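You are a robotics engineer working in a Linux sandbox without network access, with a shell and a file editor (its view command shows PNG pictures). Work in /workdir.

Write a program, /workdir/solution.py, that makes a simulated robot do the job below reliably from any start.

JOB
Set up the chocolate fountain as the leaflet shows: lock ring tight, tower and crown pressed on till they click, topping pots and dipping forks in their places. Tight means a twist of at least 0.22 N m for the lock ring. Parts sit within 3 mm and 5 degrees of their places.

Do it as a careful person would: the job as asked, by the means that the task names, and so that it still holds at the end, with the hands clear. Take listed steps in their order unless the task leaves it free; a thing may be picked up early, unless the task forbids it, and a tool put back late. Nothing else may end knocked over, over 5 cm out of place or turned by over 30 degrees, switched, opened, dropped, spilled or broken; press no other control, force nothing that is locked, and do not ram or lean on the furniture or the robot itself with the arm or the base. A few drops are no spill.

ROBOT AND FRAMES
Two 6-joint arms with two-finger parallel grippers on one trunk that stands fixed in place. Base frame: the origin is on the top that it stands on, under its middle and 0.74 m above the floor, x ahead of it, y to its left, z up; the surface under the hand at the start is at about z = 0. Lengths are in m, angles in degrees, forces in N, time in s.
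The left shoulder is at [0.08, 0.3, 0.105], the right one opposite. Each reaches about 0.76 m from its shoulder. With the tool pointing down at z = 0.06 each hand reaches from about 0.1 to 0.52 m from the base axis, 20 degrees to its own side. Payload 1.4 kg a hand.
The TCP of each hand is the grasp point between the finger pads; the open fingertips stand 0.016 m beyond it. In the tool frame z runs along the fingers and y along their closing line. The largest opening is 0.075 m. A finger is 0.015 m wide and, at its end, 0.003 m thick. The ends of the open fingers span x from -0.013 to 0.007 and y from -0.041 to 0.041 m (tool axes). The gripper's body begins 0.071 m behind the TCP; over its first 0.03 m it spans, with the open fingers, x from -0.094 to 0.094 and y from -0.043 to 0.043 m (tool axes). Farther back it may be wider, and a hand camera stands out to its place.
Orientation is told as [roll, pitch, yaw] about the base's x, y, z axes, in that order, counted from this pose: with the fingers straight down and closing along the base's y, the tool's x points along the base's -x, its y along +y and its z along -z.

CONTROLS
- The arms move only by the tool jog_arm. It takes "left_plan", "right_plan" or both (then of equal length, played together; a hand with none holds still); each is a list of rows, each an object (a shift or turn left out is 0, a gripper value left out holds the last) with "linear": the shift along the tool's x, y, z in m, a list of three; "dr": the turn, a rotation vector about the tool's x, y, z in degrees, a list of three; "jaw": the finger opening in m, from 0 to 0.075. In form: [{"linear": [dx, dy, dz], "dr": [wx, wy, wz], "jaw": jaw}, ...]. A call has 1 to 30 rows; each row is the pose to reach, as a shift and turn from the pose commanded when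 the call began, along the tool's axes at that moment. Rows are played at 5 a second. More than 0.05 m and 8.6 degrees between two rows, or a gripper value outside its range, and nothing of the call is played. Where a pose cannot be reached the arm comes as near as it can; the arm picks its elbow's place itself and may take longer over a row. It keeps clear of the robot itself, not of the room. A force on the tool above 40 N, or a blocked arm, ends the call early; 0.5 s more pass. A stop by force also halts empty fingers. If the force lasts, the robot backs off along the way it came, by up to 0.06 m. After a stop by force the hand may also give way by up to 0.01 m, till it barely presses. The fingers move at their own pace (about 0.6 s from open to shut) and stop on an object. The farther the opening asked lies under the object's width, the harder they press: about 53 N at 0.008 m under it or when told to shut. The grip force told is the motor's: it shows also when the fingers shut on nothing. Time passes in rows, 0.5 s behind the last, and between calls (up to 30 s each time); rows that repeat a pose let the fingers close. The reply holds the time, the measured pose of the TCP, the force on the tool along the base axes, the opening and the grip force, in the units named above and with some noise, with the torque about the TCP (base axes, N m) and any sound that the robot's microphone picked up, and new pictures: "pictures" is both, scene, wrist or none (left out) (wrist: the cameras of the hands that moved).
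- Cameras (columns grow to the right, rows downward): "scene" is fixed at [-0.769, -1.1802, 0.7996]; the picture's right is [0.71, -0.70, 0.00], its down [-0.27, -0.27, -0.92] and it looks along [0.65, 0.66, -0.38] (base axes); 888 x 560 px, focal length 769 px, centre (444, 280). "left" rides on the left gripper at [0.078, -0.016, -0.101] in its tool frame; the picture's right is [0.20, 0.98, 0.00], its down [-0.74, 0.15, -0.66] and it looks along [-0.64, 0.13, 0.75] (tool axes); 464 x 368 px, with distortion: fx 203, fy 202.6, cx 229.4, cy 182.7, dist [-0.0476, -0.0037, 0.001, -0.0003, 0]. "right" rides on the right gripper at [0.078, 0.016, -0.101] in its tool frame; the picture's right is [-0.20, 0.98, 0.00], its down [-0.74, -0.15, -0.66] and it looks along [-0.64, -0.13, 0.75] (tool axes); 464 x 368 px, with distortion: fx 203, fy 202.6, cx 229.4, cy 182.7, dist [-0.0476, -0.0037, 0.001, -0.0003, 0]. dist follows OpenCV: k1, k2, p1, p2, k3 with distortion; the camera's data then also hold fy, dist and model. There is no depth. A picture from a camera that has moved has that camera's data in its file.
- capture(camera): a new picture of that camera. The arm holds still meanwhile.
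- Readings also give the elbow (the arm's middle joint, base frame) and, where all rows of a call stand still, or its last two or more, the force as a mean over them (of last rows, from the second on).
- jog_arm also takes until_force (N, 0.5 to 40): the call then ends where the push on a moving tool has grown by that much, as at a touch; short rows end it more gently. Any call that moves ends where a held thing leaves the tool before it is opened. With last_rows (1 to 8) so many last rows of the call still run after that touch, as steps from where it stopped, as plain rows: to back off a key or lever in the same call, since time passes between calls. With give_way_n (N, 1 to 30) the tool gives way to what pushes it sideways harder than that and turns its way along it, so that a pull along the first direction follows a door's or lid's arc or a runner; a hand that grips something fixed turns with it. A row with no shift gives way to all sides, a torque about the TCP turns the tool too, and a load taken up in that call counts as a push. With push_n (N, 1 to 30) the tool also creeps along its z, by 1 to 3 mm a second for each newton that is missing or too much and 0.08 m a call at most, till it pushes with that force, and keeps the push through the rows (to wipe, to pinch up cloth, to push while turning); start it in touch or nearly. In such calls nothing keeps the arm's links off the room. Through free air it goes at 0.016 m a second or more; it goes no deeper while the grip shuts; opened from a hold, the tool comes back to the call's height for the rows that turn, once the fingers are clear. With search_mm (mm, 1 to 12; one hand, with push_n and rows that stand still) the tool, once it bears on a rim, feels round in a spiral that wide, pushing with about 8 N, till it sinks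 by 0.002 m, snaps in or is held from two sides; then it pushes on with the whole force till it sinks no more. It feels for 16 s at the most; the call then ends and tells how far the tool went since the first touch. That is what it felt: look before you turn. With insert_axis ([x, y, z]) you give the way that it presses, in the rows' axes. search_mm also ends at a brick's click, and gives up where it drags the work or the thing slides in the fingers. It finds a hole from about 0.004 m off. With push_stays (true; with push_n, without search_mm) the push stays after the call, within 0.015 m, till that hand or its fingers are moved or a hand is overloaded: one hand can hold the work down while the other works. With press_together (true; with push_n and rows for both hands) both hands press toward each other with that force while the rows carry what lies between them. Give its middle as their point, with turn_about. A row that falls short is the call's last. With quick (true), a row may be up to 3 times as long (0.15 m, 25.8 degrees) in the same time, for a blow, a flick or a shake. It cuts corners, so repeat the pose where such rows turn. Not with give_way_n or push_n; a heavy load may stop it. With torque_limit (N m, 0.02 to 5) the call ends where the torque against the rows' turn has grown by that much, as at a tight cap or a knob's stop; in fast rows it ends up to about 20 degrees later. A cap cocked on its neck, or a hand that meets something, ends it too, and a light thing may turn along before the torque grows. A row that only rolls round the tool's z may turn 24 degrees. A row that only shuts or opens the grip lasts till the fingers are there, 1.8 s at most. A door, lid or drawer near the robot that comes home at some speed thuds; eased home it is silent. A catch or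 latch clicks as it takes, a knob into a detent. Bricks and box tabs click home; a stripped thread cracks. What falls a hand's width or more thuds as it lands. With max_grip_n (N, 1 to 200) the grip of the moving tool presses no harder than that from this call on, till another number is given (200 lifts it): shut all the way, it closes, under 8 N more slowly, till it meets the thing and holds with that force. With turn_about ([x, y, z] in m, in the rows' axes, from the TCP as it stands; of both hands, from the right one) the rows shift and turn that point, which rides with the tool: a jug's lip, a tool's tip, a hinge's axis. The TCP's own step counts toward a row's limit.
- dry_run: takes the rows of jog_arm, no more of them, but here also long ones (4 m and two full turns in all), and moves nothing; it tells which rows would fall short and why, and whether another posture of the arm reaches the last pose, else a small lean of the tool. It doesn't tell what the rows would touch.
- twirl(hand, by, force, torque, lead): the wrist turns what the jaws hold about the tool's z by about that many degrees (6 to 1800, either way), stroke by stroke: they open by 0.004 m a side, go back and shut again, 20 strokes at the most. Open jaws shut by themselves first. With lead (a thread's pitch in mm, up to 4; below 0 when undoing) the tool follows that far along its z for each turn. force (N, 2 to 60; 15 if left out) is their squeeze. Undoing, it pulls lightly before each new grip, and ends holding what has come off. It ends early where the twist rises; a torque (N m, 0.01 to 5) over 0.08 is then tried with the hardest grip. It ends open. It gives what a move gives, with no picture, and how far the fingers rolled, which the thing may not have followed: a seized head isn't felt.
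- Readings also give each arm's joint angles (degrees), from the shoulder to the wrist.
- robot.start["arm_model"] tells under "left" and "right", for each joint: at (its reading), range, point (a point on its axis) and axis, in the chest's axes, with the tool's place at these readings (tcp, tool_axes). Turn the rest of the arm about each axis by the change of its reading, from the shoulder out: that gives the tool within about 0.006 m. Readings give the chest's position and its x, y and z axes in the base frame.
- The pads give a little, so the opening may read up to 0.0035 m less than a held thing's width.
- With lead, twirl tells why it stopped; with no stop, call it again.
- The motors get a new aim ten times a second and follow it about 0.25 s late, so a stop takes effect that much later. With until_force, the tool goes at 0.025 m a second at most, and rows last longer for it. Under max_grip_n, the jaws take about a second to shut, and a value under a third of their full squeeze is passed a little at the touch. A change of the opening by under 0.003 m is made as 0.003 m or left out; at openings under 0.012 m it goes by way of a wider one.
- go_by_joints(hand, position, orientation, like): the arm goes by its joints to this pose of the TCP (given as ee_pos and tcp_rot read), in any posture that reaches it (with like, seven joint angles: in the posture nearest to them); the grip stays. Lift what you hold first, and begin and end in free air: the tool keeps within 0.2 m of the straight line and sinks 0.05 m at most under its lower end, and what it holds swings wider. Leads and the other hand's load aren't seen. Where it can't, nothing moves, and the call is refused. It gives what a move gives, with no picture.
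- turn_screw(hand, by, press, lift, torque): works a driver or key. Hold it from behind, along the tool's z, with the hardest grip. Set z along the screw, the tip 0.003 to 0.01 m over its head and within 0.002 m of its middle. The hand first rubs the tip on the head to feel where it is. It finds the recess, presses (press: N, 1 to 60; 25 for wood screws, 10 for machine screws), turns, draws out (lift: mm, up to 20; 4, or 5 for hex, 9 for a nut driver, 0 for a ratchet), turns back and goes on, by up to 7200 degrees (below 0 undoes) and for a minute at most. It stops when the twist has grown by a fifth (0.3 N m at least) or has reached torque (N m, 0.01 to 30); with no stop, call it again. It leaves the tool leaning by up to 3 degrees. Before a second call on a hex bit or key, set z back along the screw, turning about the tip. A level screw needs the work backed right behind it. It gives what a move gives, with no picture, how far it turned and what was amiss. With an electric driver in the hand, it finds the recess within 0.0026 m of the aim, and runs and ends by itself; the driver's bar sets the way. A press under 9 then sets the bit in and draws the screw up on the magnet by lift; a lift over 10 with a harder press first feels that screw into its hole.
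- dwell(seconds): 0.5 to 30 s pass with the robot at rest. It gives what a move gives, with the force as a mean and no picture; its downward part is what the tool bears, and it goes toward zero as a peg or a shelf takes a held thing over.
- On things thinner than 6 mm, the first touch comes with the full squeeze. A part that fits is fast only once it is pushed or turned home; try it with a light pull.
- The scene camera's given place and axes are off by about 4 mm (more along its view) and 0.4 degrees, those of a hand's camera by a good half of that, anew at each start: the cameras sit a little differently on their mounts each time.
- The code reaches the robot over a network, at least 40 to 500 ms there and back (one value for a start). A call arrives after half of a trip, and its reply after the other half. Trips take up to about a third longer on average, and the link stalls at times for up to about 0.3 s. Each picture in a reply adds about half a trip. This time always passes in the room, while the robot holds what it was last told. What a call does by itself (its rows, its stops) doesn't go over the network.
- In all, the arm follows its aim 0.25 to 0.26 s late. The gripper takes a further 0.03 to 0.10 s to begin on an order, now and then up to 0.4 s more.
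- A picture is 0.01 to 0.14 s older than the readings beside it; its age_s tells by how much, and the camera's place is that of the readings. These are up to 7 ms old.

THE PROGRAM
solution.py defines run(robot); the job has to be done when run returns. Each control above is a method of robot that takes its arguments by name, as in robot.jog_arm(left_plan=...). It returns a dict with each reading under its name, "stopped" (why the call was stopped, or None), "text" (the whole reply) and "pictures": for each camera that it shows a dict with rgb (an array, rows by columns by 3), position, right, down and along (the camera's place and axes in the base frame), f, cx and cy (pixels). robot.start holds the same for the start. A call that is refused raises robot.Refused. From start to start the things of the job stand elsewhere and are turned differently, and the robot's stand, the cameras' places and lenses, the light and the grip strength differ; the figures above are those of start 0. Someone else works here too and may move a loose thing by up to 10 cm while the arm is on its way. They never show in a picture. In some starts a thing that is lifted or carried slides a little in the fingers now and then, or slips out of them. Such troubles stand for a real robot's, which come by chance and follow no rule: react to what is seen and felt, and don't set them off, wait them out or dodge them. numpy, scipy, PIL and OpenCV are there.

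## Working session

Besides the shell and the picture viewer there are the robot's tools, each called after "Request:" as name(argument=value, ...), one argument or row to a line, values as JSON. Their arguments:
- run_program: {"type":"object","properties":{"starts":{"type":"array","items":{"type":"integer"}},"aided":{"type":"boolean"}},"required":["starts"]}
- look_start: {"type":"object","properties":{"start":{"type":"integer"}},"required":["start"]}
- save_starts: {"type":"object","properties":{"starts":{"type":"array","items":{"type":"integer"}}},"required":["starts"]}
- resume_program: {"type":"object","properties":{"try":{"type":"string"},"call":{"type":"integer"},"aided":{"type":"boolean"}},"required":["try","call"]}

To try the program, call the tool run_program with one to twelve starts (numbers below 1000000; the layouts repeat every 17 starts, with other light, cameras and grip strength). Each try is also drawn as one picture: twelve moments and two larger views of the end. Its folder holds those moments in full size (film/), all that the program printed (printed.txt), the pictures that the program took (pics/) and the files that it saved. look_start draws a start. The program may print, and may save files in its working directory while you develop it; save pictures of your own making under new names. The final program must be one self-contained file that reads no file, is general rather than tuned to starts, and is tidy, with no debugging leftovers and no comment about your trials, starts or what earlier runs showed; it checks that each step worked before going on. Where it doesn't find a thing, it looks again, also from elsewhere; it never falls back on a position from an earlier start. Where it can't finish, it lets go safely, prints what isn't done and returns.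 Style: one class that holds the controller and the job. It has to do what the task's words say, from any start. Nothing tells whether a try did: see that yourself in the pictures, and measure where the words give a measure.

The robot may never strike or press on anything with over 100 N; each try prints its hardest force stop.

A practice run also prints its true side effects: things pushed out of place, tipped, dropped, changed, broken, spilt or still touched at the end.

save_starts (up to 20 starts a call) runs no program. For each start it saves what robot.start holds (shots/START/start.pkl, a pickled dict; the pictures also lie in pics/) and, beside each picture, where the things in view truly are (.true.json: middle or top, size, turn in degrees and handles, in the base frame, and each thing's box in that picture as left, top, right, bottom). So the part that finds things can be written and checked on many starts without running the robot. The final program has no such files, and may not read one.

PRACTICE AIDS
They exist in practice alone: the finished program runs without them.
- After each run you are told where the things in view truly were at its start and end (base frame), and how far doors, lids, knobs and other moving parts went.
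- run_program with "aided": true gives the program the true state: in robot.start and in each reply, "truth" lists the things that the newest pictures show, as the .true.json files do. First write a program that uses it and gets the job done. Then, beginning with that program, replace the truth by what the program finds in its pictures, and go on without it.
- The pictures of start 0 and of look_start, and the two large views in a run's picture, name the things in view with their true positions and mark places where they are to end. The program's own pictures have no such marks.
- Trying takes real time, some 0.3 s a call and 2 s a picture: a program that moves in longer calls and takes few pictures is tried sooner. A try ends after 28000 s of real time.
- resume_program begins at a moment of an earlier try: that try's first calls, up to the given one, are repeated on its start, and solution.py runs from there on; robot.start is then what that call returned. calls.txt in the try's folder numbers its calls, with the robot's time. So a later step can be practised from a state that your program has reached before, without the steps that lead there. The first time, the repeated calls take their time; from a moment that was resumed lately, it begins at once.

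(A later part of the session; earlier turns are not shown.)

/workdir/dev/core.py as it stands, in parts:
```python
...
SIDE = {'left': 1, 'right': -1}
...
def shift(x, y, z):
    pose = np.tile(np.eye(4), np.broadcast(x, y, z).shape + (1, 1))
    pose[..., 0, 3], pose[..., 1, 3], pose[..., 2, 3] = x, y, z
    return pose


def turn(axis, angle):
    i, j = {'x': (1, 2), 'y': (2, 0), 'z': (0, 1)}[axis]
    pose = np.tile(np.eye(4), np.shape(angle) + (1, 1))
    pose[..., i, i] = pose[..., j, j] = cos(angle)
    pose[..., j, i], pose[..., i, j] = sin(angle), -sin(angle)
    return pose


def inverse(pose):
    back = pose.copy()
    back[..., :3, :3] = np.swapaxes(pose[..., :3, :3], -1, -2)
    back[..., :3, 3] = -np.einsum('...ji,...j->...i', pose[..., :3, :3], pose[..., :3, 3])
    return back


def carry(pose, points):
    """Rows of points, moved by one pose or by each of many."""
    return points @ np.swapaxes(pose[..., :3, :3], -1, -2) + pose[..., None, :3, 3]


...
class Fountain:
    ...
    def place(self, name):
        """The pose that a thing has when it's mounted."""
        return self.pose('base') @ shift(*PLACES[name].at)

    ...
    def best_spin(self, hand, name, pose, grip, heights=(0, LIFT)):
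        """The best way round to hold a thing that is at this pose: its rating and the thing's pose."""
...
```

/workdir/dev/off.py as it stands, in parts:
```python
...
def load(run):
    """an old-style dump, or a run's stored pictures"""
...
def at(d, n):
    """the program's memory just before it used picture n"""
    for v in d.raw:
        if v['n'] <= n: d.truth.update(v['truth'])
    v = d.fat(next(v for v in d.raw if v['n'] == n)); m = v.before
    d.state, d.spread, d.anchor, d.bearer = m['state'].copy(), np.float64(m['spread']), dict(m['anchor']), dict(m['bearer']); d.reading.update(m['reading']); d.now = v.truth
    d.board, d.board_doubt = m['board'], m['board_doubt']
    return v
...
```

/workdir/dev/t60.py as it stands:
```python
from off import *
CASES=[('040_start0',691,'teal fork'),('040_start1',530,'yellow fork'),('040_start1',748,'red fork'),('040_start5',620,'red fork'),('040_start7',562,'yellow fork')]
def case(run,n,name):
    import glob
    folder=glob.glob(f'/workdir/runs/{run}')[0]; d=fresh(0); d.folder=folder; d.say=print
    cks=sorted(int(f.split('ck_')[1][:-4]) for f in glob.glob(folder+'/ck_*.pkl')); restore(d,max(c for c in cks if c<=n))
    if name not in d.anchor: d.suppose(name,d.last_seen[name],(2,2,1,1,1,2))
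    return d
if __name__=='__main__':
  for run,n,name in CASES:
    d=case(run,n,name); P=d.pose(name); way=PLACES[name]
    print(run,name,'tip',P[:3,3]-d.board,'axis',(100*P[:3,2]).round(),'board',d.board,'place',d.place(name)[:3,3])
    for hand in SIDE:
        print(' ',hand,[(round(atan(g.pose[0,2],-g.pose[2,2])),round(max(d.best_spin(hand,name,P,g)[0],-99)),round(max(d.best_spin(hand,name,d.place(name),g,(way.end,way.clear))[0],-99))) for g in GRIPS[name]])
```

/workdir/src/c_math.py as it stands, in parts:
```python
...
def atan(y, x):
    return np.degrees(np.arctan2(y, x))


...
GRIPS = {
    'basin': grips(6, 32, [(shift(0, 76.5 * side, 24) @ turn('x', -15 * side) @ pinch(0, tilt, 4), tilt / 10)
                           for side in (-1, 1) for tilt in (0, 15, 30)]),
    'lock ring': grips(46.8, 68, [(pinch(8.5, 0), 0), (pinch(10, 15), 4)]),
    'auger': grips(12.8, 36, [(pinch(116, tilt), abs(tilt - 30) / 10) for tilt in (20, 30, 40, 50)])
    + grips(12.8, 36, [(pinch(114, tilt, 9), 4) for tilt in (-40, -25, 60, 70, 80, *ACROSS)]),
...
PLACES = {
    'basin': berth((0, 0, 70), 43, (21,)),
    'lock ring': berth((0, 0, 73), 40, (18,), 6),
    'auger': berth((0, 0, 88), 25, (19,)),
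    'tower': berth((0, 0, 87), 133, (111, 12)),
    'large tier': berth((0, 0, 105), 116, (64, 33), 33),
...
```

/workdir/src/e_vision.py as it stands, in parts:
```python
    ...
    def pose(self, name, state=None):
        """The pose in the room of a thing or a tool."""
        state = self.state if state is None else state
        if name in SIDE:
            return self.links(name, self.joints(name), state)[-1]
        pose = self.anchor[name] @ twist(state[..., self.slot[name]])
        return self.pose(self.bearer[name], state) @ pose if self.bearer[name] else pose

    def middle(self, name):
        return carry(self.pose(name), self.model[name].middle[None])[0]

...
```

```bash
cd /workdir; sed -n '/^GRIPS/,$p' src/c_math.py; grep -n "ACROSS" src/*.py; cat > dev/t62.py <<'E'
from t60 import *
for run,n,name in [('041_start10',228,'auger'),('041_start11',552,'teal fork')]:
    d=case(run,n,name); P=d.pose(name); way=PLACES[name]
    print(run,name,'tip',(P[:3,3]-d.board).round(),'axis',(100*P[:3,2]).round(),'board',d.board,'place',d.place(name)[:3,3].round(), 'base',d.pose('base')[:3,3].round())
    print({o:(d.middle(o)-d.board).round().tolist() for o in d.anchor})
    for hand in SIDE:
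        print(' ',hand,[(round(atan(g.pose[0,2],-g.pose[2,2])),round(max(d.best_spin(hand,name,P,g)[0],-99)),round(max(d.best_spin(hand,name,d.place(name),g,(way.end,way.clear))[0],-99))) for g in GRIPS[name]])
E
cd dev; python t62.py
```

```text
GRIPS = {
    'basin': grips(6, 32, [(shift(0, 76.5 * side, 24) @ turn('x', -15 * side) @ pinch(0, tilt, 4), tilt / 10)
                           for side in (-1, 1) for tilt in (0, 15, 30)]),
    'lock ring': grips(46.8, 68, [(pinch(8.5, 0), 0), (pinch(10, 15), 4)]),
    'auger': grips(12.8, 36, [(pinch(116, tilt), abs(tilt - 30) / 10) for tilt in (20, 30, 40, 50)])
    + grips(12.8, 36, [(pinch(114, tilt, 9), 4) for tilt in (-40, -25, 60, 70, 80, *ACROSS)]),
    'tower': PRESSING['tower']
    + [grip for height, width in ((20, 46), (50, 41), (80, 36), (107, 31))
       for grip in grips(width, width + 22, [(pinch(height, tilt, 6), abs(tilt - 45) / 15 + abs(height - 75) / 20)
                                             for tilt in (55, 65, 75, 85, *ACROSS)])],
    'large tier': grips(47.2, 68, [(pinch(27, tilt), abs(tilt - 40) / 10) for tilt in (0, 20, 30, 40, 50)]),
    'medium tier': grips(42.2, 64, [(pinch(25, tilt), abs(tilt - 30) / 10) for tilt in (0, 20, 30, 40)]),
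    'small tier': grips(37.4, 60, [(pinch(23, tilt), abs(tilt - 30) / 10) for tilt in (0, 20, 30, 40)]),
    'crown': PRESSING['crown'] + grips(49, 70, [(pinch(18, 0, 6), 3)]),
    **dict.fromkeys(SEATS, grips(47, 66, [(pinch(23, tilt, 8), abs(tilt) / 15) for tilt in (-15, 0, 15, 30, 40)])),
    **dict.fromkeys(HOLES, grips(12, 30, [(pinch(88, tilt, 6), abs(tilt) / 15) for tilt in (-20, 0, 15, 30, 45, 60)])
                    + grips(12, 30, [(pinch(82, tilt, 12), 6) for tilt in (65, 80, *ACROSS)])),
}


def berth(at, clear, gates, end=0):
    """Where a thing goes, and heights above that: where it's free to go sideways, where it's
    lined up just over each narrow part, and where it's let go."""
    return SimpleNamespace(at=at, clear=clear, gates=gates, end=end)


# The places on the base, in the leaflet's order. A tier slides its last way by itself.
PLACES = {
    'basin': berth((0, 0, 70), 43, (21,)),
    'lock ring': berth((0, 0, 73), 40, (18,), 6),
    'auger': berth((0, 0, 88), 25, (19,)),
    'tower': berth((0, 0, 87), 133, (111, 12)),
    'large tier': berth((0, 0, 105), 116, (64, 33), 33),
    'medium tier': berth((0, 0, 137), 84, (59, 33), 33),
    'small tier': berth((0, 0, 169), 52, (31,), 20),
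    'crown': berth((0, 0, 199.3), 22, (12,)),
    **{name: berth((*at, 10), 20, (11, 2), 2) for name, at in SEATS.items()},
    **{name: berth((*at, 12.4), 46, (37,)) for name, at in HOLES.items()},
}
ASIDE = berth(None, 25, (10,))  # onto the bare board
RETURN = berth(None, 46, (31,))  # back to where a thing came from, which may be a peg or a hole
# Where to try a narrow part: how far aside, and at what angle to the camera's line of sight.
TRIALS = [(0, 0), (1.6, 0), (1.6, 180), (1.6, 90), (1.6, 270), (3.2, 0), (3.2, 180),
          (2.8, 55), (2.8, 235), (2.8, 125), (2.8, 305)]
# Ways into a narrow part: at some rows, the shift aside, the height, the tilt to that side and the push.
HOOKING = ((0, 1, 4, 11, 14, 21, 24), (2.5, 2.5, 2.5, -4, -4, -1, 0), (31, 31, 24.5, 23.5, 22, 19, 19),
           (14, 14, 14, 14, 14, 0, 0), (0, 0, 0, 0, 1.5, 2.5, 2.5))
PROPPING = ((0, 7, 12, 15, 17), (0, 0, 6, 6, 6), (26, 7, 5, 0, 0), (0, 0, 1.2, 1.2, 1.2), (0, 0, 0, 1, 1))
MOUTH = 13.0  # how far up in the small tier its bore begins
src/c_math.py:117:ACROSS = (-125, -110, -95, -75, -60, 95, 110, 125)  # tilts for things that lie
src/c_math.py:127:    + grips(12.8, 36, [(pinch(114, tilt, 9), 4) for tilt in (-40, -25, 60, 70, 80, *ACROSS)]),
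src/c_math.py:131:                                             for tilt in (55, 65, 75, 85, *ACROSS)])],
src/c_math.py:138:                    + grips(12, 30, [(pinch(82, tilt, 12), 6) for tilt in (65, 80, *ACROSS)])),
041_start10 auger tip [   5. -100.   18.] axis [-21. -98.  -3.] board [340.  36.   0.] place [285.  23.  96.] base [285.  23.   8.]
{'base': [-55.0, -13.0, 60.0], 'basin': [-55.0, -13.0, 92.0], 'large tier': [-79.0, -201.0, 22.0], 'medium tier': [-4.0, -378.0, 21.0], 'small tier': [61.0, -298.0, 20.0], 'lock ring': [-55.0, -13.0, 91.0], 'pink pot': [152.0, 308.0, 24.0], 'yellow fork': [139.0, -362.0, 65.0], 'teal fork': [138.0, -320.0, 65.0], 'red fork': [138.0, -404.0, 65.0], 'tower': [69.0, -205.0, 28.0], 'crown': [72.0, 196.0, 19.0], 'white pot': [117.0, 399.0, 28.0], 'auger': [-8.0, -160.0, 17.0]}
  left [(20, -99, -99), (30, -99, 20), (40, -99, 20), (50, -99, 20), (-40, -99, 16), (-25, -99, -99), (60, -99, 20), (70, -99, 20), (80, -99, 20), (-125, -99, -99), (-110, -99, -99), (-95, -99, -99), (-75, -99, 15), (-60, -99, 16), (95, -99, 16), (110, -63, -47), (125, -60, -99)]
  right [(20, -99, -99), (30, -99, 20), (40, -99, 20), (50, -99, 20), (-40, -35, 16), (-25, -99, -99), (60, -55, 20), (70, -29, 20), (80, -24, 20), (-125, -91, -99), (-110, -31, -99), (-95, -24, -99), (-75, -28, 15), (-60, -23, 16), (95, -99, 15), (110, -99, -99), (125, -99, -99)]
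041_start11 teal fork tip [  81. -260.   12.] axis [ 93. -37.  -1.] board [348.  32.   0.] place [187. -86.  20.] base [217.  35.   8.]
{'base': [-131.0, 3.0, 60.0], 'basin': [-132.0, 3.0, 93.0], 'large tier': [-130.0, 2.0, 127.0], 'lock ring': [-131.0, 2.0, 92.0], 'pink pot': [163.0, 274.0, 22.0], 'yellow fork': [-123.0, -128.0, 73.0], 'red fork': [135.0, -408.0, 65.0], 'tower': [-131.0, 3.0, 154.0], 'crown': [-130.0, 2.0, 217.0], 'white pot': [180.0, 390.0, 23.0], 'auger': [-130.0, 3.0, 159.0], 'medium tier': [-131.0, 2.0, 158.0], 'small tier': [-131.0, 2.0, 189.0], 'teal fork': [130.0, -280.0, 12.0]}
  left [(-20, -99, 16), (0, -99, -99), (15, -99, 16), (30, -99, 20), (45, -99, 17), (60, -99, 12), (65, -99, -18), (80, -99, -63), (-125, -99, -99), (-110, -99, -99), (-95, -99, -99), (-75, -99, -99), (-60, -99, -99), (95, -99, -99), (110, -99, -99), (125, -99, -99)]
  right [(-20, -99, 17), (0, -99, -1), (15, -99, 19), (30, -99, 20), (45, -99, 20), (60, -99, 20), (65, -99, 20), (80, -99, 16), (-125, -99, -99), (-110, -99, -99), (-95, -99, -99), (-75, -99, 10), (-60, -99, 13), (95, -99, -99), (110, -91, -99), (125, -98, -99)]
```

View /workdir/runs/041_start10/film.png

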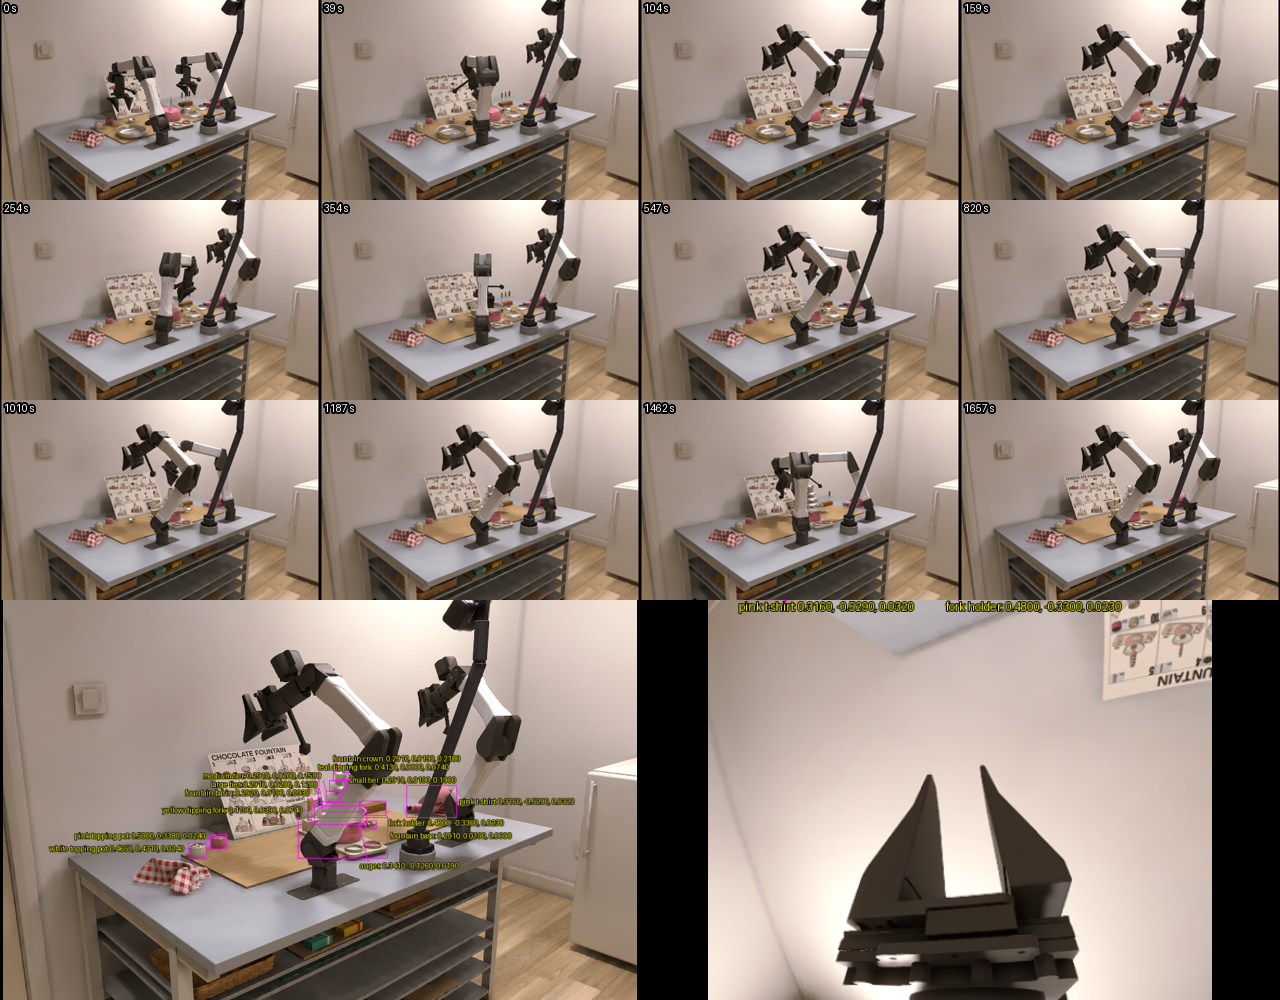

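```bash
cd /workdir; cat dev/t31.py; cat dev/devkit.py | head -150; sed 's/  */ /g' runs/041_start9/dev.txt | sed -n '/^\[540\]/,/^\[556\]/p;/^\[751\]/,$p' | cut -c1-220
```

```text
from off import *
import sys
for run in sys.argv[1:]:
    d=load(run); T={}
    for v in d.raw: T.update(v['truth'])
    b=T['fountain base']; B=shift(*(1000*np.array(b['centre'])*[1,1,0]))@turn('z',b['yaw']); out=[]
    for n in [*HOLES,*SEATS]:
        t=T[TRUE[n]]; p=carry(inverse(B),1000*np.array([t['centre']]))[0]-(*PLACES[n].at[:2],0)
        out.append(f"{n[:2]} {p} {norm(p[:2]):.1f} t{t['tilt']}")
    print(run[-7:],*out,sep=' | ')
print(T[TRUE['yellow fork']]); print(d.first['truth'][0]); print([ (t['name'],t['tilt']) for t in d.first['truth'] if 'fork' in t['name']])


import pickle, time, resource, traceback
cv2.setNumThreads(1)
np.set_printoptions(precision=1, suppress=True, linewidth=200, legacy='1.25')
TRUE = {'base': 'fountain base', 'basin': 'fountain basin', 'tower': 'fountain tower', 'crown': 'fountain crown', 'white pot': 'white topping pot', 'pink pot': 'pink topping pot',
        'red fork': 'red dipping fork', 'teal fork': 'teal dipping fork', 'yellow fork': 'yellow dipping fork'}
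class Enough(Exception): pass
class Spy:
    def __init__(s, robot, dev): s.r, s.dev, s.start, s.Refused = robot, dev, robot.start, getattr(robot, 'Refused', Enough)
    def __getattr__(s, k):
        def call(**a):
            d = s.dev
            if d.calls >= d.limit: raise Enough()
            r = getattr(s.r, k)(**a); d.calls += 1; d.note_truth(r); d.last = r
            if k == 'capture': d.now = {t['name']: t for t in r.get('truth') or []}
            odd = {x: r[x] for x in r if not x.startswith(('left_', 'right_', 'chest')) and 'joints allow' not in x and x not in ('taken', 'stops so far', 'stopped', 'text', 'time_s', 'pictures', 'truth')}
            if odd or r.get('stopped'): d.say('!!', k, r.get('stopped'), odd)
            return r
        return call
class Dev(Fountain):
    tries = Counter(); uses = Counter(); witness = None; quiet = False; limit = 900; helped = True; clock = 0; phase = ''; merits = (); until = None
    def __init__(s, robot):
        s.log = open('dev.txt', 'w'); s.truth = {}; s.t0 = time.time(); s.calls = 0; s.now = {}; s.first = dict(robot.start)
        s.store = open('views.pkl', 'wb'); pickle.dump(s.first, s.store)
        super().__init__(Spy(robot, s)); s.note_truth(robot.start)
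    def say(s, *a): print(f'[{s.calls}]', *[round(float(x), 1) if isinstance(x, (float, np.floating)) else np.array(x) if isinstance(x, tuple) else x for x in a], file=s.log, flush=True)
    def note_truth(s, r):
        for t in r.get('truth') or []: s.truth[t['name']] = t
    def true(s, name): return s.truth.get(TRUE.get(name, name))
    def look(s, hand):
        v = super().look(hand); v.n = s.calls; v.truth = s.now; v.phase = s.phase
        v.gap = s.opening(hand); pickle.dump(dict(vars(v), maps={}, image=None, free=np.packbits(v.free), before=s.memory()), s.store); s.store.flush(); return v
    def memory(s): return dict(state=s.state.copy(), spread=np.float32(s.spread), anchor=dict(s.anchor), bearer=dict(s.bearer), board=s.board, board_doubt=s.board_doubt, reading={k: x for k, x in s.reading.items() if k.startswith(('left', 'right'))})
    def observe(s, view, name, *a, **k):
        s.fit = None; ok = super().observe(view, name, *a, **k); f = s.fit
        if not s.quiet and name == getattr(s, 'focus', None) and not ok: s.say(f"  {view.hand[0]} {name}: NO", f"{f.share:.2f} n{f.count} s{f.surprise:.0f}" if f else 'unseen', s.rel(name))
        return ok
    def watch(s, hand, name):
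        s.focus = name; ok = super().watch(hand, name); s.focus = None; return ok
    def locate(s, view, name): s.fit = super().locate(view, name); return s.fit
    def rel(s, name):
        """estimate and truth, both relative to the base"""
        t, b = s.true(name), s.true('base'); e = s.middle(name) - s.pose('base')[:3, 3] * [1, 1, 0]
        if not (t and b): return f'{e} lean {lean(s.pose(name)):.1f}'
        tr = 1000 * (np.array(t['centre']) - np.array(b['centre']) * [1, 1, 0])
        return f"{e} lean {lean(s.pose(name)):.1f} true {tr.round().astype(int)} {t['tilt']}" + ('' if TRUE.get(name, name) in s.now else ' (old)')
    def fat(s, v):
        v = SimpleNamespace(**v); v.image = cv2.GaussianBlur(v.lens['rgb'].astype(np.float32), (0, 0), 0.7); v.free = s.uncovered(v, inverse(v.mount), v.gap) if v.free is None else np.unpackbits(v.free).reshape(368, 464) > 0; return v
    def check(s, tag):
        D = {k: x for k, x in vars(s).items() if k not in ('log', 'robot', 'model', 'store', 'last', 'first', 'prepare')}
        pickle.dump(D, open(f'ck_{s.calls}.pkl', 'wb'))
    @classmethod
    def resume(cls, robot, run, call):
        import glob
        folder = glob.glob(f'/workdir/runs/{run}*')[0]
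        s = cls.__new__(cls); vars(s).update(pickle.load(open(f'{folder}/ck_{call}.pkl', 'rb'))); s.log = open('dev.txt', 'w'); s.robot = Spy(robot, s); s.t0 = time.time()
        s.first = pickle.load(open(f'{folder}/views.pkl', 'rb')); s.store = open('views.pkl', 'wb'); pickle.dump(s.first, s.store)
        s.lag = {h: np.zeros(6) for h in SIDE}; s.model = {name: s.build(**shape) for name, shape in SHAPES.items()}; s.prepare = lambda: True
        return s
    def true_middle(s, n):
        return 1000 * np.array(s.true(n)['centre']) + (s.pose('base')[:3, 3] - 1000 * np.array(s.true('base')['centre'])) * [1, 1, 0]
    def try_pose(s, name, *a):
        r = super().try_pose(name, *a); s.merits += ((r[0], carry(r[1], s.model[name].middle[None])[0]),); return r
    def survey(s, *a, **k):
        s.phase = 'survey'; r = super().survey(*a, **k); s.phase = ''; return r
    def search(s, n, views, cells):
        s.merits = (); t0 = time.process_time(); ok = super().search(n, views, cells); t = s.true(n)
        if not (t and s.true('base')):
            s.say('SEARCH', n, ok, [round(100 * m) for m in sorted([m for m, _ in s.merits])[::-1][:3]], s.rel(n) if ok else ''); return ok
        c = s.true_middle(n); good = max([m for m, p in s.merits if norm(p - c) < 9], default=0); bad = max([m for m, p in s.merits if norm(p - c) >= 9], default=0)
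        right = ok and norm(s.middle(n) - c) < 12
        s.say('SEARCH', n, f'{100 * good:.0f}/{100 * bad:.0f} {time.process_time() - t0:.0f}s', '' if right else f'WRONG {s.rel(n) if ok else t["centre"]}')
        if not right and s.helped and t['tilt'] < 45:
            s.suppose(n, shift(*(c - s.model[n].middle)), s.attitudes(n, False)[0][1]); return True
        return ok
    def search_base(s, n):
        s.merits = (); ok = super().search_base(n); s.say('SEARCH BASE', n, bool(ok), [round(100 * m) for m, _ in s.merits], s.rel(n) if ok else ''); return ok
    def forget(s, n):
        s.say('FORGET', n, s.rel(n)); super().forget(n); s.lost = getattr(s, 'lost', []) + [n]
        if s.lost.count(n) > 4: raise Enough()
    def route(s, *a, **k):
        t0 = time.process_time(); r = super().route(*a, **k)
        with open('routes.pkl', 'ab') as f: pickle.dump((s.calls, a, {k: x for k, x in s.memory().items() if k != 'spread'}, r, time.process_time() - t0), f)
        if r is None: s.say('NO ROUTE', a[0], a[2], s.joints(a[0]), a[1], s.clearance(a[0], np.array([s.joints(a[0]), a[1]]), load=s.load(a[0])))
        return r
    def prepare(s):
        ok = super().prepare(); s.done = []; s.check(f'prepare {ok}'); return ok and s.until != 'prepare'
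    def install(s, n):
        if n in s.done and n not in HOLES: return True
        if s.until in s.done: raise Enough()
        ok = super().install(n); s.say('INSTALL', n, ok, s.rel(n) if n in s.anchor else '')
        new = n not in s.done
        if ok: s.done.append(n)
        if new: s.check(n)
        return ok
    def take_reply(s, r): s.clock = r.get('time_s'); super().take_reply(r)
    def go(s, **k):
        vars(s).update(k)
        try: s.work(); s.check('end')
        except Enough: s.say('ENOUGH')
        except Exception: s.say('CRASH', traceback.format_exc())
[751] upright red fork 1 0.38 [1.2 0.7 4. ] [ -42.1 -122.8 73.5] lean 4.0 true [ -42 -123 74] 4
[751] INSTALL red fork True [ -42.1 -122.8 73.5] lean 4.0 true [ -42 -123 74] 4
[751] CK red fork t=1336 wall 2746 cpu 428 rss 316 free 2641
[755] NO ROUTE right 0 [112.9 -33.3 149.4 78. 172.2 106.1] [-13.7 -30. 144.5 63.5 53.5 66.4] [-6.3 24.2]
[761] upright yellow fork 5 0.61 [ 0.8 -0.2 3.2] [ 40.4 -122.9 72.7] lean 3.2 true [ 42 -125 73] 5
[761] INSTALL yellow fork True [ 40.4 -122.9 72.7] lean 3.2 true [ 42 -125 73] 5
[765] upright teal fork 2 0.39 [0.7 0.1 3.1] [ -1.6 -123.1 73. ] lean 3.1 true [ -2 -123 74] 3
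[765] INSTALL teal fork True [ -1.6 -123.1 73. ] lean 3.1 true [ -2 -123 74] 3
[767] upright red fork 1 0.42 [0.9 0.3 3.5] [ -42. -123. 73.2] lean 3.5 true [ -42 -123 74] 4
[767] INSTALL red fork True [ -42. -123. 73.2] lean 3.5 true [ -42 -123 74] 4
[769] CK end t=1396 wall 2828 cpu 452 rss 316 free 2658
```

```bash
cd /workdir/dev; python t31.py 041_start8 041_start9 041_start10 041_start11 041_start12 041_start13 041_start14 041_start2 2>&1 | cut -c1-260; cat > t63.py <<'E'
from off import *
d=load('041_start9')
for v in d.raw:
    t=v['truth'].get('yellow dipping fork'); b=v['truth'].get('fountain base')
    if t and b and v['n']>545:
        B=shift(*(1000*np.array(b['centre'])*[1,1,0]))@turn('z',b['yaw'])
        p=carry(inverse(B),1000*np.array([t['centre']]))[0]-(*PLACES['yellow fork'].at[:2],0)
        print(v['n'],v['hand'][0],p,t['tilt'],end=' | ')
E
python t63.py
```

```text
_start8 | ye [-0.8 -2.  74. ] 2.2 t2 | te [-1.8 -2.  74. ] 2.7 t2 | re [-1.8 -1.  74. ] 2.1 t3 | wh [-289.6  187.8   24. ] 345.2 t0 | pi [-182.6  214.2   24. ] 281.5 t0
_start9 | ye [ 0.2  2.  73. ] 2.0 t5 | te [-1.8 -2.  74. ] 2.7 t3 | re [-1.8 -2.  74. ] 2.7 t4 | wh [-269.6  214.8   22. ] 344.7 t17 | pi [-148.6  227.2   24. ] 271.5 t0
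start10 | ye [-2.2  1.9 74. ] 2.9 t2 | te [-1.4  2.5 74. ] 2.8 t2 | re [-1.3  1.9 74. ] 2.3 t2 | wh [222.2 401.8  24. ] 459.1 t0 | pi [272.8 384.6  24. ] 471.6 t0
start11 | ye [-0.8  0.2 74. ] 0.9 t0 | te [ 83.7 321.   14. ] 331.7 t90 | re [-0.2 -1.1 74. ] 1.1 t2 | wh [-327.1  173.2   22. ] 370.2 t16 | pi [-211.2  252.    24. ] 328.8 t0
start12 | ye [-1.8 -2.  74. ] 2.7 t3 | te [-1.8 -2.  74. ] 2.7 t3 | re [-1.8 -2.  74. ] 2.7 t2 | wh [-264.6  152.8   24. ] 305.6 t0 | pi [-143.6  237.2   24. ] 277.3 t0
start13 | ye [ 2.1  0.2 74. ] 2.1 t3 | te [ 2.3  0.9 74. ] 2.5 t2 | re [ 2.5  1.6 74. ] 3.0 t2 | wh [ 560.5 -150.8   24. ] 580.4 t0 | pi [ 470.1 -115.9   24. ] 484.2 t0
start14 | ye [-1.4 -1.2 74. ] 1.8 t2 | te [-1.4 -1.3 74. ] 1.8 t2 | re [-0.4 -1.1 74. ] 1.1 t2 | wh [-355.7  205.4   22. ] 410.8 t17 | pi [-272.4  321.8   16. ] 421.6 t0
_start2 | ye [-1.3 -1.8 74. ] 2.3 t2 | te [-1.5 -1.3 74. ] 2.0 t2 | re [-1.7 -0.8 74. ] 1.8 t2 | wh [-243.8  236.4   24. ] 339.6 t0 | pi [-123.7  321.2   24. ] 344.2 t0
{'name': 'yellow dipping fork', 'centre': [0.255, -0.091, 0.074], 'size': [0.012, 0.012, 0.105], 'yaw': -57.0, 'tilt': 2, 'foot_top_z': [0.021, 0.126]}
{'name': 'fountain base', 'centre': [0.198, 0.025, 0.06], 'size': [0.32, 0.144, 0.103], 'yaw': -81.0, 'tilt': 0, 'foot_top_z': [0.008, 0.111]}
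[('red dipping fork', 0), ('teal dipping fork', 0), ('yellow dipping fork', 0), ('fork holder', 0)]
549 r [ 1.2  2.  74. ] 4 | 550 l [ 1.2  2.  74. ] 4 | 551 r [ 1.2  2.  74. ] 4 | 554 r [ 1.2  2.  74. ] 4 | 558 r [ 1.2  2.  74. ] 4 | 565 l [ 1.2  2.  74. ] 4 | 567 r [ 1.2  2.  74. ] 4 | 568 l [ 1.2  2.  74. ] 4 | 571 r [ 1.2  2.  74. ] 4 | 572 l [ 1.2  2.  74. ] 4 | 574 r [ 1.2  2.  74. ] 4 | 575 l [ 1.2  2.  74. ] 4 | 577 r [ 1.2  2.  74. ] 4 | 578 l [ 1.2  2.  74. ] 4 | 580 r [ 1.2  2.  74. ] 4 | 581 l [ 1.2  2.  74. ] 4 | 583 r [ 1.2  2.  74. ] 4 | 584 l [ 1.2  2.  74. ] 4 | 586 r [ 1.2  2.  74. ] 4 | 587 l [ 1.2  2.  74. ] 4 | 591 r [ 1.2  2.  74. ] 4 | 592 l [ 1.2  2.  74. ] 4 | 593 r [ 1.2  2.  74. ] 4 | 596 r [ 1.2  2.  74. ] 4 | 600 r [ 1.2  2.  74. ] 4 | 610 r [ 1.2  2.  74. ] 4 | 612 r [ 1.2  2.  74. ] 4 | 614 r [ 1.2  2.  74. ] 4 | 617 r [ 1.2  2.  74. ] 4 | 619 r [ 1.2  2.  74. ] 4 | 622 r [ 1.2  2.  74. ] 4 | 624 r [ 1.2  2.  74. ] 4 | 628 r [ 1.2  2.  74. ] 4 | 635 r [ 1.2  2.  74. ] 4 | 639 r [ 1.2  2.  74. ] 4 | 643 r [ 1.2  2.  74. ] 4 | 645 r [ 1.2  2.  74. ] 4 | 649 r [ 1.2  2.  74. ] 4 | 651 l [ 1.2  2.  74. ] 4 | 653 l [ 1.2  2.  74. ] 4 | 655 l [ 1.2  2.  74. ] 4 | 657 l [ 1.2  2.  74. ] 4 | 659 l [ 1.2  2.  74. ] 4 | 662 l [ 1.2  2.  74. ] 4 | 665 l [ 1.2  2.  74. ] 4 | 668 r [ 1.2  2.  74. ] 4 | 672 r [ 1.2  2.  74. ] 4 | 679 l [ 1.2  2.  74. ] 4 | 681 r [ 1.2  2.  74. ] 4 | 682 l [ 1.2  2.  74. ] 4 | 686 r [ 1.2  2.  74. ] 4 | 687 l [ 1.2  2.  74. ] 4 | 689 r [ 1.2  2.  74. ] 4 | 690 l [ 1.2  2.  74. ] 4 | 692 r [ 1.2  2.  74. ] 4 | 693 l [ 1.2  2.  74. ] 4 | 695 r [ 1.2  2.  74. ] 4 | 696 l [ 1.2  2.  74. ] 4 | 698 r [ 1.2  2.  74. ] 4 | 699 l [ 1.2  2.  74. ] 4 | 701 r [ 1.2  2.  74. ] 4 | 702 l [ 1.2  2.  74. ] 4 | 704 r [ 1.2  2.  74. ] 4 |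 705 l [ 1.2  2.  74. ] 4 | 707 r [ 1.2  2.  74. ] 4 | 708 l [ 1.2  2.  74. ] 4 | 710 r [ 1.2  2.  74. ] 4 | 711 l [ 1.2  2.  74. ] 4 | 713 r [ 0.2  2.  73. ] 4 | 714 l [ 0.2  2.  73. ] 4 | 716 r [ 0.2  2.  73. ] 4 | 717 l [ 0.2  2.  73. ] 4 | 719 r [ 0.2  2.  73. ] 4 | 720 l [ 0.2  2.  73. ] 4 | 723 r [ 0.2  2.  73. ] 5 | 724 l [ 0.2  2.  73. ] 5 | 728 r [ 0.2  2.  73. ] 5 | 729 l [ 0.2  2.  73. ] 5 | 733 r [ 0.2  2.  73. ] 5 | 734 l [ 0.2  2.  73. ] 5 | 738 r [ 0.2  2.  73. ] 5 | 739 l [ 0.2  2.  73. ] 5 | 741 r [ 0.2  2.  73. ] 5 | 742 l [ 0.2  2.  73. ] 5 | 744 r [ 0.2  2.  73. ] 5 | 745 l [ 0.2  2.  73. ] 5 | 749 r [ 0.2  2.  73. ] 5 | 750 l [ 0.2  2.  73. ] 5 | 751 r [ 0.2  2.  73. ] 5 | 752 l [ 0.2  2.  73. ] 5 | 753 r [ 0.2  2.  73. ] 5 | 755 l [ 0.2  2.  73. ] 5 | 757 r [ 0.2  2.  73. ] 5 | 759 l [ 0.2  2.  73. ] 5 | 761 r [ 0.2  2.  73. ] 5 | 762 l [ 0.2  2.  73. ] 5 | 763 r [ 0.2  2.  73. ] 5 | 765 l [ 0.2  2.  73. ] 5 | 766 l [ 0.2  2.  73. ] 5 | 767 r [ 0.2  2.  73. ] 5 | 
```

```bash
cd /workdir/dev; cat off.py; cat ../src/e_vision.py
```

```text
from kit import *
import os
os.chdir('/workdir/v')
class Fake:
    """kinematic stand-in: follows the rows exactly"""
    def __init__(s, start): s.start = start; s.f = None; s.calls = 0
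    def jog_arm(s, **k):
        s.calls += 1; out = {'stopped': None, 'text': ''}
        for h in SIDE:
            if h+'_plan' in k:
                r = k[h+'_plan'][-1]; T = s.f.aim[h] @ twist(np.r_[np.array(r['linear'])*1000, r['dr']])
                out[h+'_ee_pos'] = T[:3, 3]/1000; out[h+'_tcp_rot'] = Rotation.from_matrix((T @ turn('y', 180))[:3, :3]).as_euler('xyz', degrees=True); out[h+'_finger_gap'] = r['jaw']
        return out
    def capture(s, camera):
        s.calls += 1; C = s.f.read_pose(camera) @ s.f.mount[camera]
        return {'pictures': {camera: dict(s.start['pictures'][camera], position=C[:3, 3] / 1000, right=C[:3, 0], down=C[:3, 1], along=C[:3, 2])}}
def fresh(start, cls=Dev):
    if isinstance(start, int): start = pickle.load(open(f'/workdir/shots/{start}/start.pkl', 'rb'))
    r = Fake(start); d = cls(r); r.f = d; return d
def put(d, h, q):
    T = d.chain(h, q)[-1]; d.aim[h] = T
    d.reading[h+'_ee_pos'] = T[:3, 3]/1000; d.reading[h+'_tcp_rot'] = Rotation.from_matrix((T @ turn('y', 180))[:3, :3]).as_euler('xyz', degrees=True)
def load(run):
    """an old-style dump, or a run's stored pictures"""
    import glob
    folder = glob.glob(f'/workdir/runs/{run}*')[0]
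    if os.path.exists(folder + '/dump.pkl'):
        D = pickle.load(open(folder + '/dump.pkl', 'rb')); d = fresh(D['start']); d.truth = D['truth']; d.raw = D['views']
        n = len(D['state']); d.state[:n] = D['state']; d.spread[:n, :n] = D['spread']; d.anchor = D['anchor']; d.bearer = D.get('bearer', dict.fromkeys(d.anchor))
    else:
        f = open(folder + '/views.pkl', 'rb'); d = fresh(pickle.load(f)); d.raw = []
        try:
            while 1: d.raw.append(pickle.load(f))
        except EOFError: pass
    d.say = print; d.folder = folder
    return d
def restore(d, call):
    D = pickle.load(open(f'{d.folder}/ck_{call}.pkl', 'rb')); vars(d).update(D)
def at(d, n):
    """the program's memory just before it used picture n"""
    for v in d.raw:
        if v['n'] <= n: d.truth.update(v['truth'])
    v = d.fat(next(v for v in d.raw if v['n'] == n)); m = v.before
    d.state, d.spread, d.anchor, d.bearer = m['state'].copy(), np.float64(m['spread']), dict(m['anchor']), dict(m['bearer']); d.reading.update(m['reading']); d.now = v.truth
    d.board, d.board_doubt = m['board'], m['board_doubt']
    return v
def after(d, n):
    """picture n, with the memory after it was used"""
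    v = at(d, n); q = d.quiet; d.quiet = True
    for name in sorted(d.anchor, key=lambda k: d.bearer[k] not in SIDE): d.observe(v, name)
    d.quiet = q; return v
def draw(d, v, names=None, k=2, seen=None, crop=None):
    im = cv2.resize(v.lens['rgb'], None, fx=k, fy=k, interpolation=cv2.INTER_CUBIC); cam = d.camera(v); U = []
    for n in (names if names is not None else d.anchor):
        Z = inverse(cam) @ d.pose(n) if seen is None else seen
        u = d.project(v, carry(Z, d.edges(n, Z, cam if seen is None else None)[0])); u = u[d.pick_pixels(v.free, u)]; U.append(u)
        for x, y in (u+.5)*k-.5: cv2.circle(im, (int(x*16), int(y*16)), 12, (0, 255, 0), -1, cv2.LINE_AA, 4)
    if crop:
        u = np.vstack(U + [np.zeros((0, 2))]); c = (u.max(0)+u.min(0))/2*k if len(u) else np.array([232, 184])*k; im = cv2.getRectSubPix(im, (crop, crop), tuple(map(float, c)))
    cv2.putText(im, f'{v.n}{v.hand[0]}', (3, 14), 0, .5, (0, 255, 255), 1)
    return im
def save(ims, cols=3, out='/workdir/v/a.png'):
    h = max(i.shape[0] for i in ims); w = max(i.shape[1] for i in ims)
    W = np.zeros((h*((len(ims)+cols-1)//cols), w*cols, 3), np.uint8)
    for k, i in enumerate(ims): W[k//cols*h:k//cols*h+i.shape[0], k%cols*w:k%cols*w+i.shape[1]] = i
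    cv2.imwrite(out, W[..., ::-1])

    # ---- Pictures ----

    @staticmethod
    def told_camera(picture):
        pose = shift(*(1000 * np.array(picture['position'])))
        axes = np.column_stack([picture['right'], picture['down'], picture['along']])
        pose[:3, :3] = Rotation.from_matrix(axes).as_matrix()
        return pose

    @staticmethod
    def project(view, points):
        """The pixels of points in the camera's frame."""
        lens = view.lens
        depth = np.maximum(points[..., 2], 1.0)
        x, y = points[..., 0] / depth, points[..., 1] / depth
        k1, k2, p1, p2, k3 = lens['dist']
        square = np.minimum(x * x + y * y, 3.0)
        scale = 1 + square * (k1 + square * (k2 + square * k3))
        return np.stack([lens['f'] * (x * scale + 2 * p1 * x * y + p2 * (square + 2 * x * x)) + lens['cx'],
                         lens['fy'] * (y * scale + 2 * p2 * x * y + p1 * (square + 2 * y * y)) + lens['cy']], -1)

    @staticmethod
    def pick_pixels(image, pixels, *layer):
        """An image's values at these pixels; outside it, those at its border."""
        columns = np.clip(pixels[..., 0] + 0.5, 0, image.shape[1] - 1).astype(int)
        rows = np.clip(pixels[..., 1] + 0.5, 0, image.shape[0] - 1).astype(int)
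        return image[(rows, columns, *layer)]

    def uncovered(self, view, tool, gap):
        """The part of a picture that a hand at this pose before the camera doesn't cover."""
        covered = np.ones(view.lens['rgb'].shape[:2], np.uint8)
        covered[3:-3, 3:-3] = 0
        pieces = [[(x, side * y, z) for z, back, thick in pair for x in (back, FINGER_EDGE)
                   for y in (gap / 2, gap / 2 + thick)] for pair in zip(FINGER, FINGER[1:]) for side in (-1, 1)]
        pieces.append([(x, y, z) for x in (-94, 8) for y in (-45, 45) for z in (-62, -160)])
        for piece in pieces:
            pixels = self.project(view, carry(tool, np.array(piece, float)))
            cv2.fillConvexPoly(covered, cv2.convexHull(np.int32(pixels)), 1)
        return cv2.dilate(covered, np.ones((7, 7), np.uint8)) == 0

    def look(self, hand):
        """Takes a picture with a hand's camera."""
        picture = self.robot.capture(camera=hand)['pictures'][hand]
        view = SimpleNamespace(hand=hand, q=self.joints(hand), lens=picture, maps={},
                               mount=inverse(self.read_pose(hand)) @ self.told_camera(picture),
                               image=cv2.GaussianBlur(picture['rgb'].astype(np.float32), (0, 0), 0.7))
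        view.free = self.uncovered(view, inverse(view.mount), self.opening(hand))
        if hand == self.witness:
            other = OTHER[hand]
            view.free &= self.uncovered(view, inverse(self.camera(view)) @ self.pose(other), self.opening(other))
        self.loosen(hand, np.exp(-norm(view.q - self.posture[hand]) / 25))
        self.posture[hand] = view.q
        return view

    def camera(self, view, state=None):
        """Where the camera truly was when it took a picture."""
        state = self.state if state is None else state
        error = twist(state[..., self.slot[view.hand][MOUNT]])
        return self.links(view.hand, view.q, state)[-1] @ view.mount @ error

    @staticmethod
    def edge_map(view, blur):
        """How clearly, in per cent, an edge of each of eight directions passes near each pixel."""
        if blur not in view.maps:
            across, down = cv2.Sobel(view.image, -1, 1, 0) / 8, cv2.Sobel(view.image, -1, 0, 1) / 8
            layers = []
            for angle in np.arange(8) * 22.5:
                strength = norm(across * cos(angle) + down * sin(angle))
                strength = np.maximum(strength - 1.5 * norm(down * cos(angle) - across * sin(angle)) - 1, 0)
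                strength = np.float32(view.free * strength / (strength + 4))
                near = cv2.GaussianBlur(cv2.dilate(strength, np.ones((2 * blur - 1,) * 2)), (0, 0), 0.6 * blur)
                layers.append(np.int8(np.round(100 * (near - 0.7 * cv2.blur(near, (31, 31)))) * view.free))
            view.maps[blur] = np.stack(layers, -1)
        return view.maps[blur]

    @staticmethod
    def hues(rgb):
        """How much more red and how much more blue than green there is, as logarithms."""
        return np.log((rgb[..., ::2] + 4) / (rgb[..., 1:2] + 4))

    def colour_map(self, view, colour):
        """How well each pixel fits a colour, from 0 to 1; the board's wood serves as the reference."""
        if colour not in view.maps:
            red, blue = np.moveaxis(self.hues(view.image) - self.wood[view.hand], -1, 0)
            light = np.log((view.image[..., 1] + 4) / np.median(view.image[view.free, 1] + 4))
            ramp = lambda value, no, yes: np.clip((value - no) / (yes - no), 0, 1)
            fits = {'wood': lambda: ramp(np.hypot(red, blue), 0.2, 0.1),
                    'pink': lambda: ramp(red, 0.0, 0.15) * ramp(blue, 0.12, 0.24),
                    'red': lambda: ramp(red, 0.4, 0.65),
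                    'teal': lambda: ramp(red, -0.35, -0.55),
                    'yellow': lambda: ramp(blue, -0.3, -0.55) * ramp(red, 0.35, 0.2),
                    'pale': lambda: ramp(blue - red, 0.06, 0.16) * ramp(abs(red + 0.12), 0.25, 0.15),
                    'dark': lambda: ramp(light, -0.4, -0.7)}
            view.maps[colour] = np.float16(fits[colour]() * view.free)
        return view.maps[colour]

    def tint(self, view, name, seen):
        """The share of a thing's body that has its colour in the picture."""
        model = self.model[name]
        pixels = self.project(view, carry(seen, model.spots))
        fits = self.pick_pixels(self.colour_map(view, model.colour), pixels).sum(-1, dtype=float)
        return fits / (self.pick_pixels(view.free, pixels).sum(-1) + 2)

    def contrast(self, view, name, seen):
        """How much more of its colour there is on a thing than just round it."""
        model = self.model[name]
        outline = cv2.convexHull(np.int32(self.project(view, carry(seen, model.points))))
        body = cv2.fillConvexPoly(np.zeros(view.free.shape, np.uint8), outline, 1)
        halo = view.free & (cv2.dilate(body, np.ones((9, 9))) > cv2.dilate(body, np.ones((3, 3))))
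        around = self.colour_map(view, model.colour)[halo].sum(dtype=float) / (halo.sum() + 1)
        return self.tint(view, name, seen) - around

    def score(self, view, name, seen, guesses, blur, camera=None):
        """How well the picture bears out each of many poses before the camera, all near `seen`."""
        points, tangents = self.edges(name, seen, camera)
        stride = max(1, len(points) // 120)
        points, tangents = points[::stride], tangents[::stride]
        pixels = self.project(view, carry(guesses, points))
        along = self.project(view, carry(seen, points + 0.1 * tangents)) - self.project(view, carry(seen, points))
        direction = np.round(atan(along[:, 0], -along[:, 1]) / 22.5).astype(int) % 8
        found = self.pick_pixels(self.edge_map(view, blur), pixels, direction)
        return found.sum(-1, dtype=float) / 100 / (len(points) + 5) + 0.15 * self.tint(view, name, guesses)

    def match(self, view, seen, points, tangents, reach):
        """Seeks each edge point in the picture, across the edge and up to `reach` pixels away."""
        pixels = self.project(view, carry(seen, points))
        shows = self.pick_pixels(view.free, pixels)
        points, pixels = points[shows], pixels[shows]
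        if not len(points):
            return points, pixels, np.zeros(0), np.zeros(0, bool)
        along = self.project(view, carry(seen, points + 0.1 * tangents[shows])) - pixels
        along /= norm(along)[:, None] + 1e-9
        across = np.c_[-along[:, 1], along[:, 0]]
        steps = np.arange(-reach - 1, reach + 1.01, 0.5)
        lines = [np.float32(pixels[:, None] + steps[:, None] * across[:, None] + k * along[:, None])
                 for k in (-1, 0, 1)]
        lines = np.array([cv2.remap(view.image, line, None, cv2.INTER_LINEAR) for line in lines])
        profile = lines.mean(0)
        rise = norm(profile[:, 2:] - profile[:, :-2])
        aslant = norm(lines[2] - lines[0])[:, 2:-2] / 2
        peak = (rise[:, 1:-1] >= rise[:, 2:]) & (rise[:, 1:-1] > rise[:, :-2]) & (rise[:, 1:-1] > 2 * aslant)
        merit = peak * np.sqrt(rise[:, 1:-1]) * np.exp(-0.5 * (steps[2:-2] / (0.6 * reach)) ** 2)
        rows, best = np.arange(len(points)), merit.argmax(1) + 1
        before, top, after = (rise[rows, best + k] for k in (-1, 0, 1))
        offset = steps[best + 1] + 0.25 * (before - after) / np.minimum(before - 2 * top + after, -1e-6)
        found = (merit.max(1) > 0) & (top > 2.5)
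        return points, across, np.where(found, offset, 0), found

    def refine(self, view, name, seen, expected, doubt, camera=None, reaches=(4, 3, 2, 1.5, 1.5)):
        """Fits a thing's edges to the picture, starting at `seen` and drawn toward `expected`."""
        pull = np.linalg.inv(doubt + 1e-6 * np.eye(6))
        nudges = twist(np.vstack([np.zeros(6), 0.01 * np.eye(6)]))
        for reach in reaches:
            points, across, offset, found = self.match(view, seen, *self.edges(name, seen, camera), reach)
            pixels = self.project(view, carry(seen @ nudges, points))
            slopes = ((pixels[1:] - pixels[0]) * across).sum(-1).T / 0.01
            strayed, step = untwist(inverse(expected) @ seen), np.zeros(6)
            for _ in range(3):
                weights = found / (1 + ((offset - slopes @ step) / (0.3 * reach)) ** 2) / 0.7 ** 2
                knows = slopes.T @ (slopes * weights[:, None])
                step = np.linalg.solve(knows + pull, slopes.T @ (weights * offset) - pull @ strayed)
            seen = seen @ twist(step)
        left = offset - slopes @ step
        hits = (found & (abs(left) < 0.7)).sum()
        strayed = untwist(inverse(expected) @ seen)
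        return SimpleNamespace(seen=seen, knows=knows, urge=slopes.T @ (weights * left), hits=hits,
                               count=len(points), share=hits / (len(points) + 3), surprise=strayed @ pull @ strayed)

    # ---- The filter ----

    def reset(self, indices, doubt):
        self.spread[indices] = self.spread[:, indices] = 0
        self.spread[np.ix_(indices, indices)] = doubt

    def loosen(self, hand, kept):
        """Keeps only a share of the arm's left-over error, as after a change of posture."""
        rest = self.slot[hand][REST]
        self.state[rest] *= kept
        self.spread[rest] *= kept
        self.spread[:, rest] *= kept
        self.spread[rest, rest] += (1 - kept ** 2) * ARM_SPREAD[REST] ** 2

    def held(self, hand):
        return next((name for name in self.anchor if self.bearer[name] == hand), None)

    def pose(self, name, state=None):
        """The pose in the room of a thing or a tool."""
        state = self.state if state is None else state
        if name in SIDE:
            return self.links(name, self.joints(name), state)[-1]
        pose = self.anchor[name] @ twist(state[..., self.slot[name]])
        return self.pose(self.bearer[name], state) @ pose if self.bearer[name] else pose

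    def middle(self, name):
        return carry(self.pose(name), self.model[name].middle[None])[0]

    def suppose(self, name, pose, spread, bearer=None):
        """Starts a thing's estimate anew, on the board, on the base or in a hand."""
        self.anchor[name] = inverse(self.pose(bearer)) @ pose if bearer else pose
        self.bearer[name] = bearer
        self.state[self.slot[name]] = 0
        self.reset(self.slot[name], 0)
        self.unsettle(name, spread)

    def unsettle(self, name, spread):
        """Widens the doubt about a thing, which may turn about its middle, in the fingers or in its hole."""
        bearer, frame = self.bearer[name], shift(*self.middle(name))
        if bearer in SIDE:
            frame = self.pose(bearer) @ shift(0, 0, 10)
        elif bearer and name in HOLES:
            frame = up(16, self.place(name))
        frame = inverse(self.pose(name)) @ frame
        slopes = untwist(frame @ twist(0.001 * np.diag(spread)) @ inverse(frame)) / 0.001
        self.spread[np.ix_(self.slot[name], self.slot[name])] += slopes.T @ slopes

    def predict(self, view, name, state):
        """A thing's pose before the camera, and how that changes with the state."""
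        used = np.concatenate([self.slot[key] for key in {view.hand, name, self.bearer[name] or name}])
        used = np.append(used, self.scale[name])
        states = np.tile(state, (len(used) + 1, 1))
        states[np.arange(len(used)) + 1, used] += 0.001
        seen = inverse(self.camera(view, states)) @ self.pose(name, states)
        seen[:, :3, 3] *= 1 + states[:, self.scale[name], None] / 100
        slopes = np.zeros((6, len(state)))
        slopes[:, used] = untwist(inverse(seen[0]) @ seen[1:]).T / 0.001
        return seen[0], slopes

    def locate(self, view, name):
        """The best fit of a thing within the doubt that the filter has of it."""
        expected, slopes = self.predict(view, name, self.state)
        doubt = slopes @ self.spread @ slopes.T + 1e-6 * np.eye(6)
        camera = self.camera(view)
        points = self.edges(name, expected, camera)[0]
        pixels = self.project(view, carry(expected, points))
        if self.pick_pixels(view.free, pixels).sum() < 12:
            return None
        root = np.linalg.cholesky(doubt)
        draws = self.random.normal(size=(1500, 6))
        wander = np.median(norm(self.project(view, carry(expected @ twist(draws[:40] @ root.T), points)) - pixels))
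        starts = [expected]
        if wander > 1.5:
            for blur, scatter in ((3, 0), (2, 3.0), (1, 1.5)):
                if scatter:
                    draws = np.repeat(draws[:25], 30, 0)
                    draws += self.random.normal(size=draws.shape) * min(scatter / wander, 0.7)
                else:
                    draws *= 1.4
                merit = self.score(view, name, expected, expected @ twist(draws @ root.T), blur, camera)
                draws = draws[np.argsort(0.002 * norm(draws) ** 2 - merit)]
            starts += list(expected @ twist(draws[[0, 3, 12]] @ root.T))
        fits = [self.refine(view, name, start, expected, doubt, camera) for start in starts]
        return max(fits, key=lambda fit: fit.share - 0.003 * fit.surprise)

    def absorb(self, view, name, fit):
        """Updates the filter with a fit."""
        soften = np.eye(6) + fit.knows @ np.diag([0.2, 0.2, 0.2, 0.15, 0.15, 0.15]) ** 2
        knows, urge = np.linalg.solve(soften, fit.knows), np.linalg.solve(soften, fit.urge)
        state = self.state
        for _ in range(3):
            seen, slopes = self.predict(view, name, state)
            before = untwist(inverse(fit.seen) @ seen) + slopes @ (self.state - state)
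            gain = self.spread @ slopes.T @ np.linalg.inv(np.eye(6) + knows @ slopes @ self.spread @ slopes.T)
            state = self.state + gain @ (urge - knows @ before)
        self.state = state
        self.spread -= gain @ knows @ slopes @ self.spread
        self.spread = (self.spread + self.spread.T) / 2

    def observe(self, view, name, least=0.43):
        """Measures a thing in a picture; tells whether it was there, or None if its place doesn't show."""
        fit = self.locate(view, name)
        there = fit and bool(fit.share - fit.surprise / 150 >= least and fit.surprise < 35)
        if there:
            self.absorb(view, name, fit)
        return there
```

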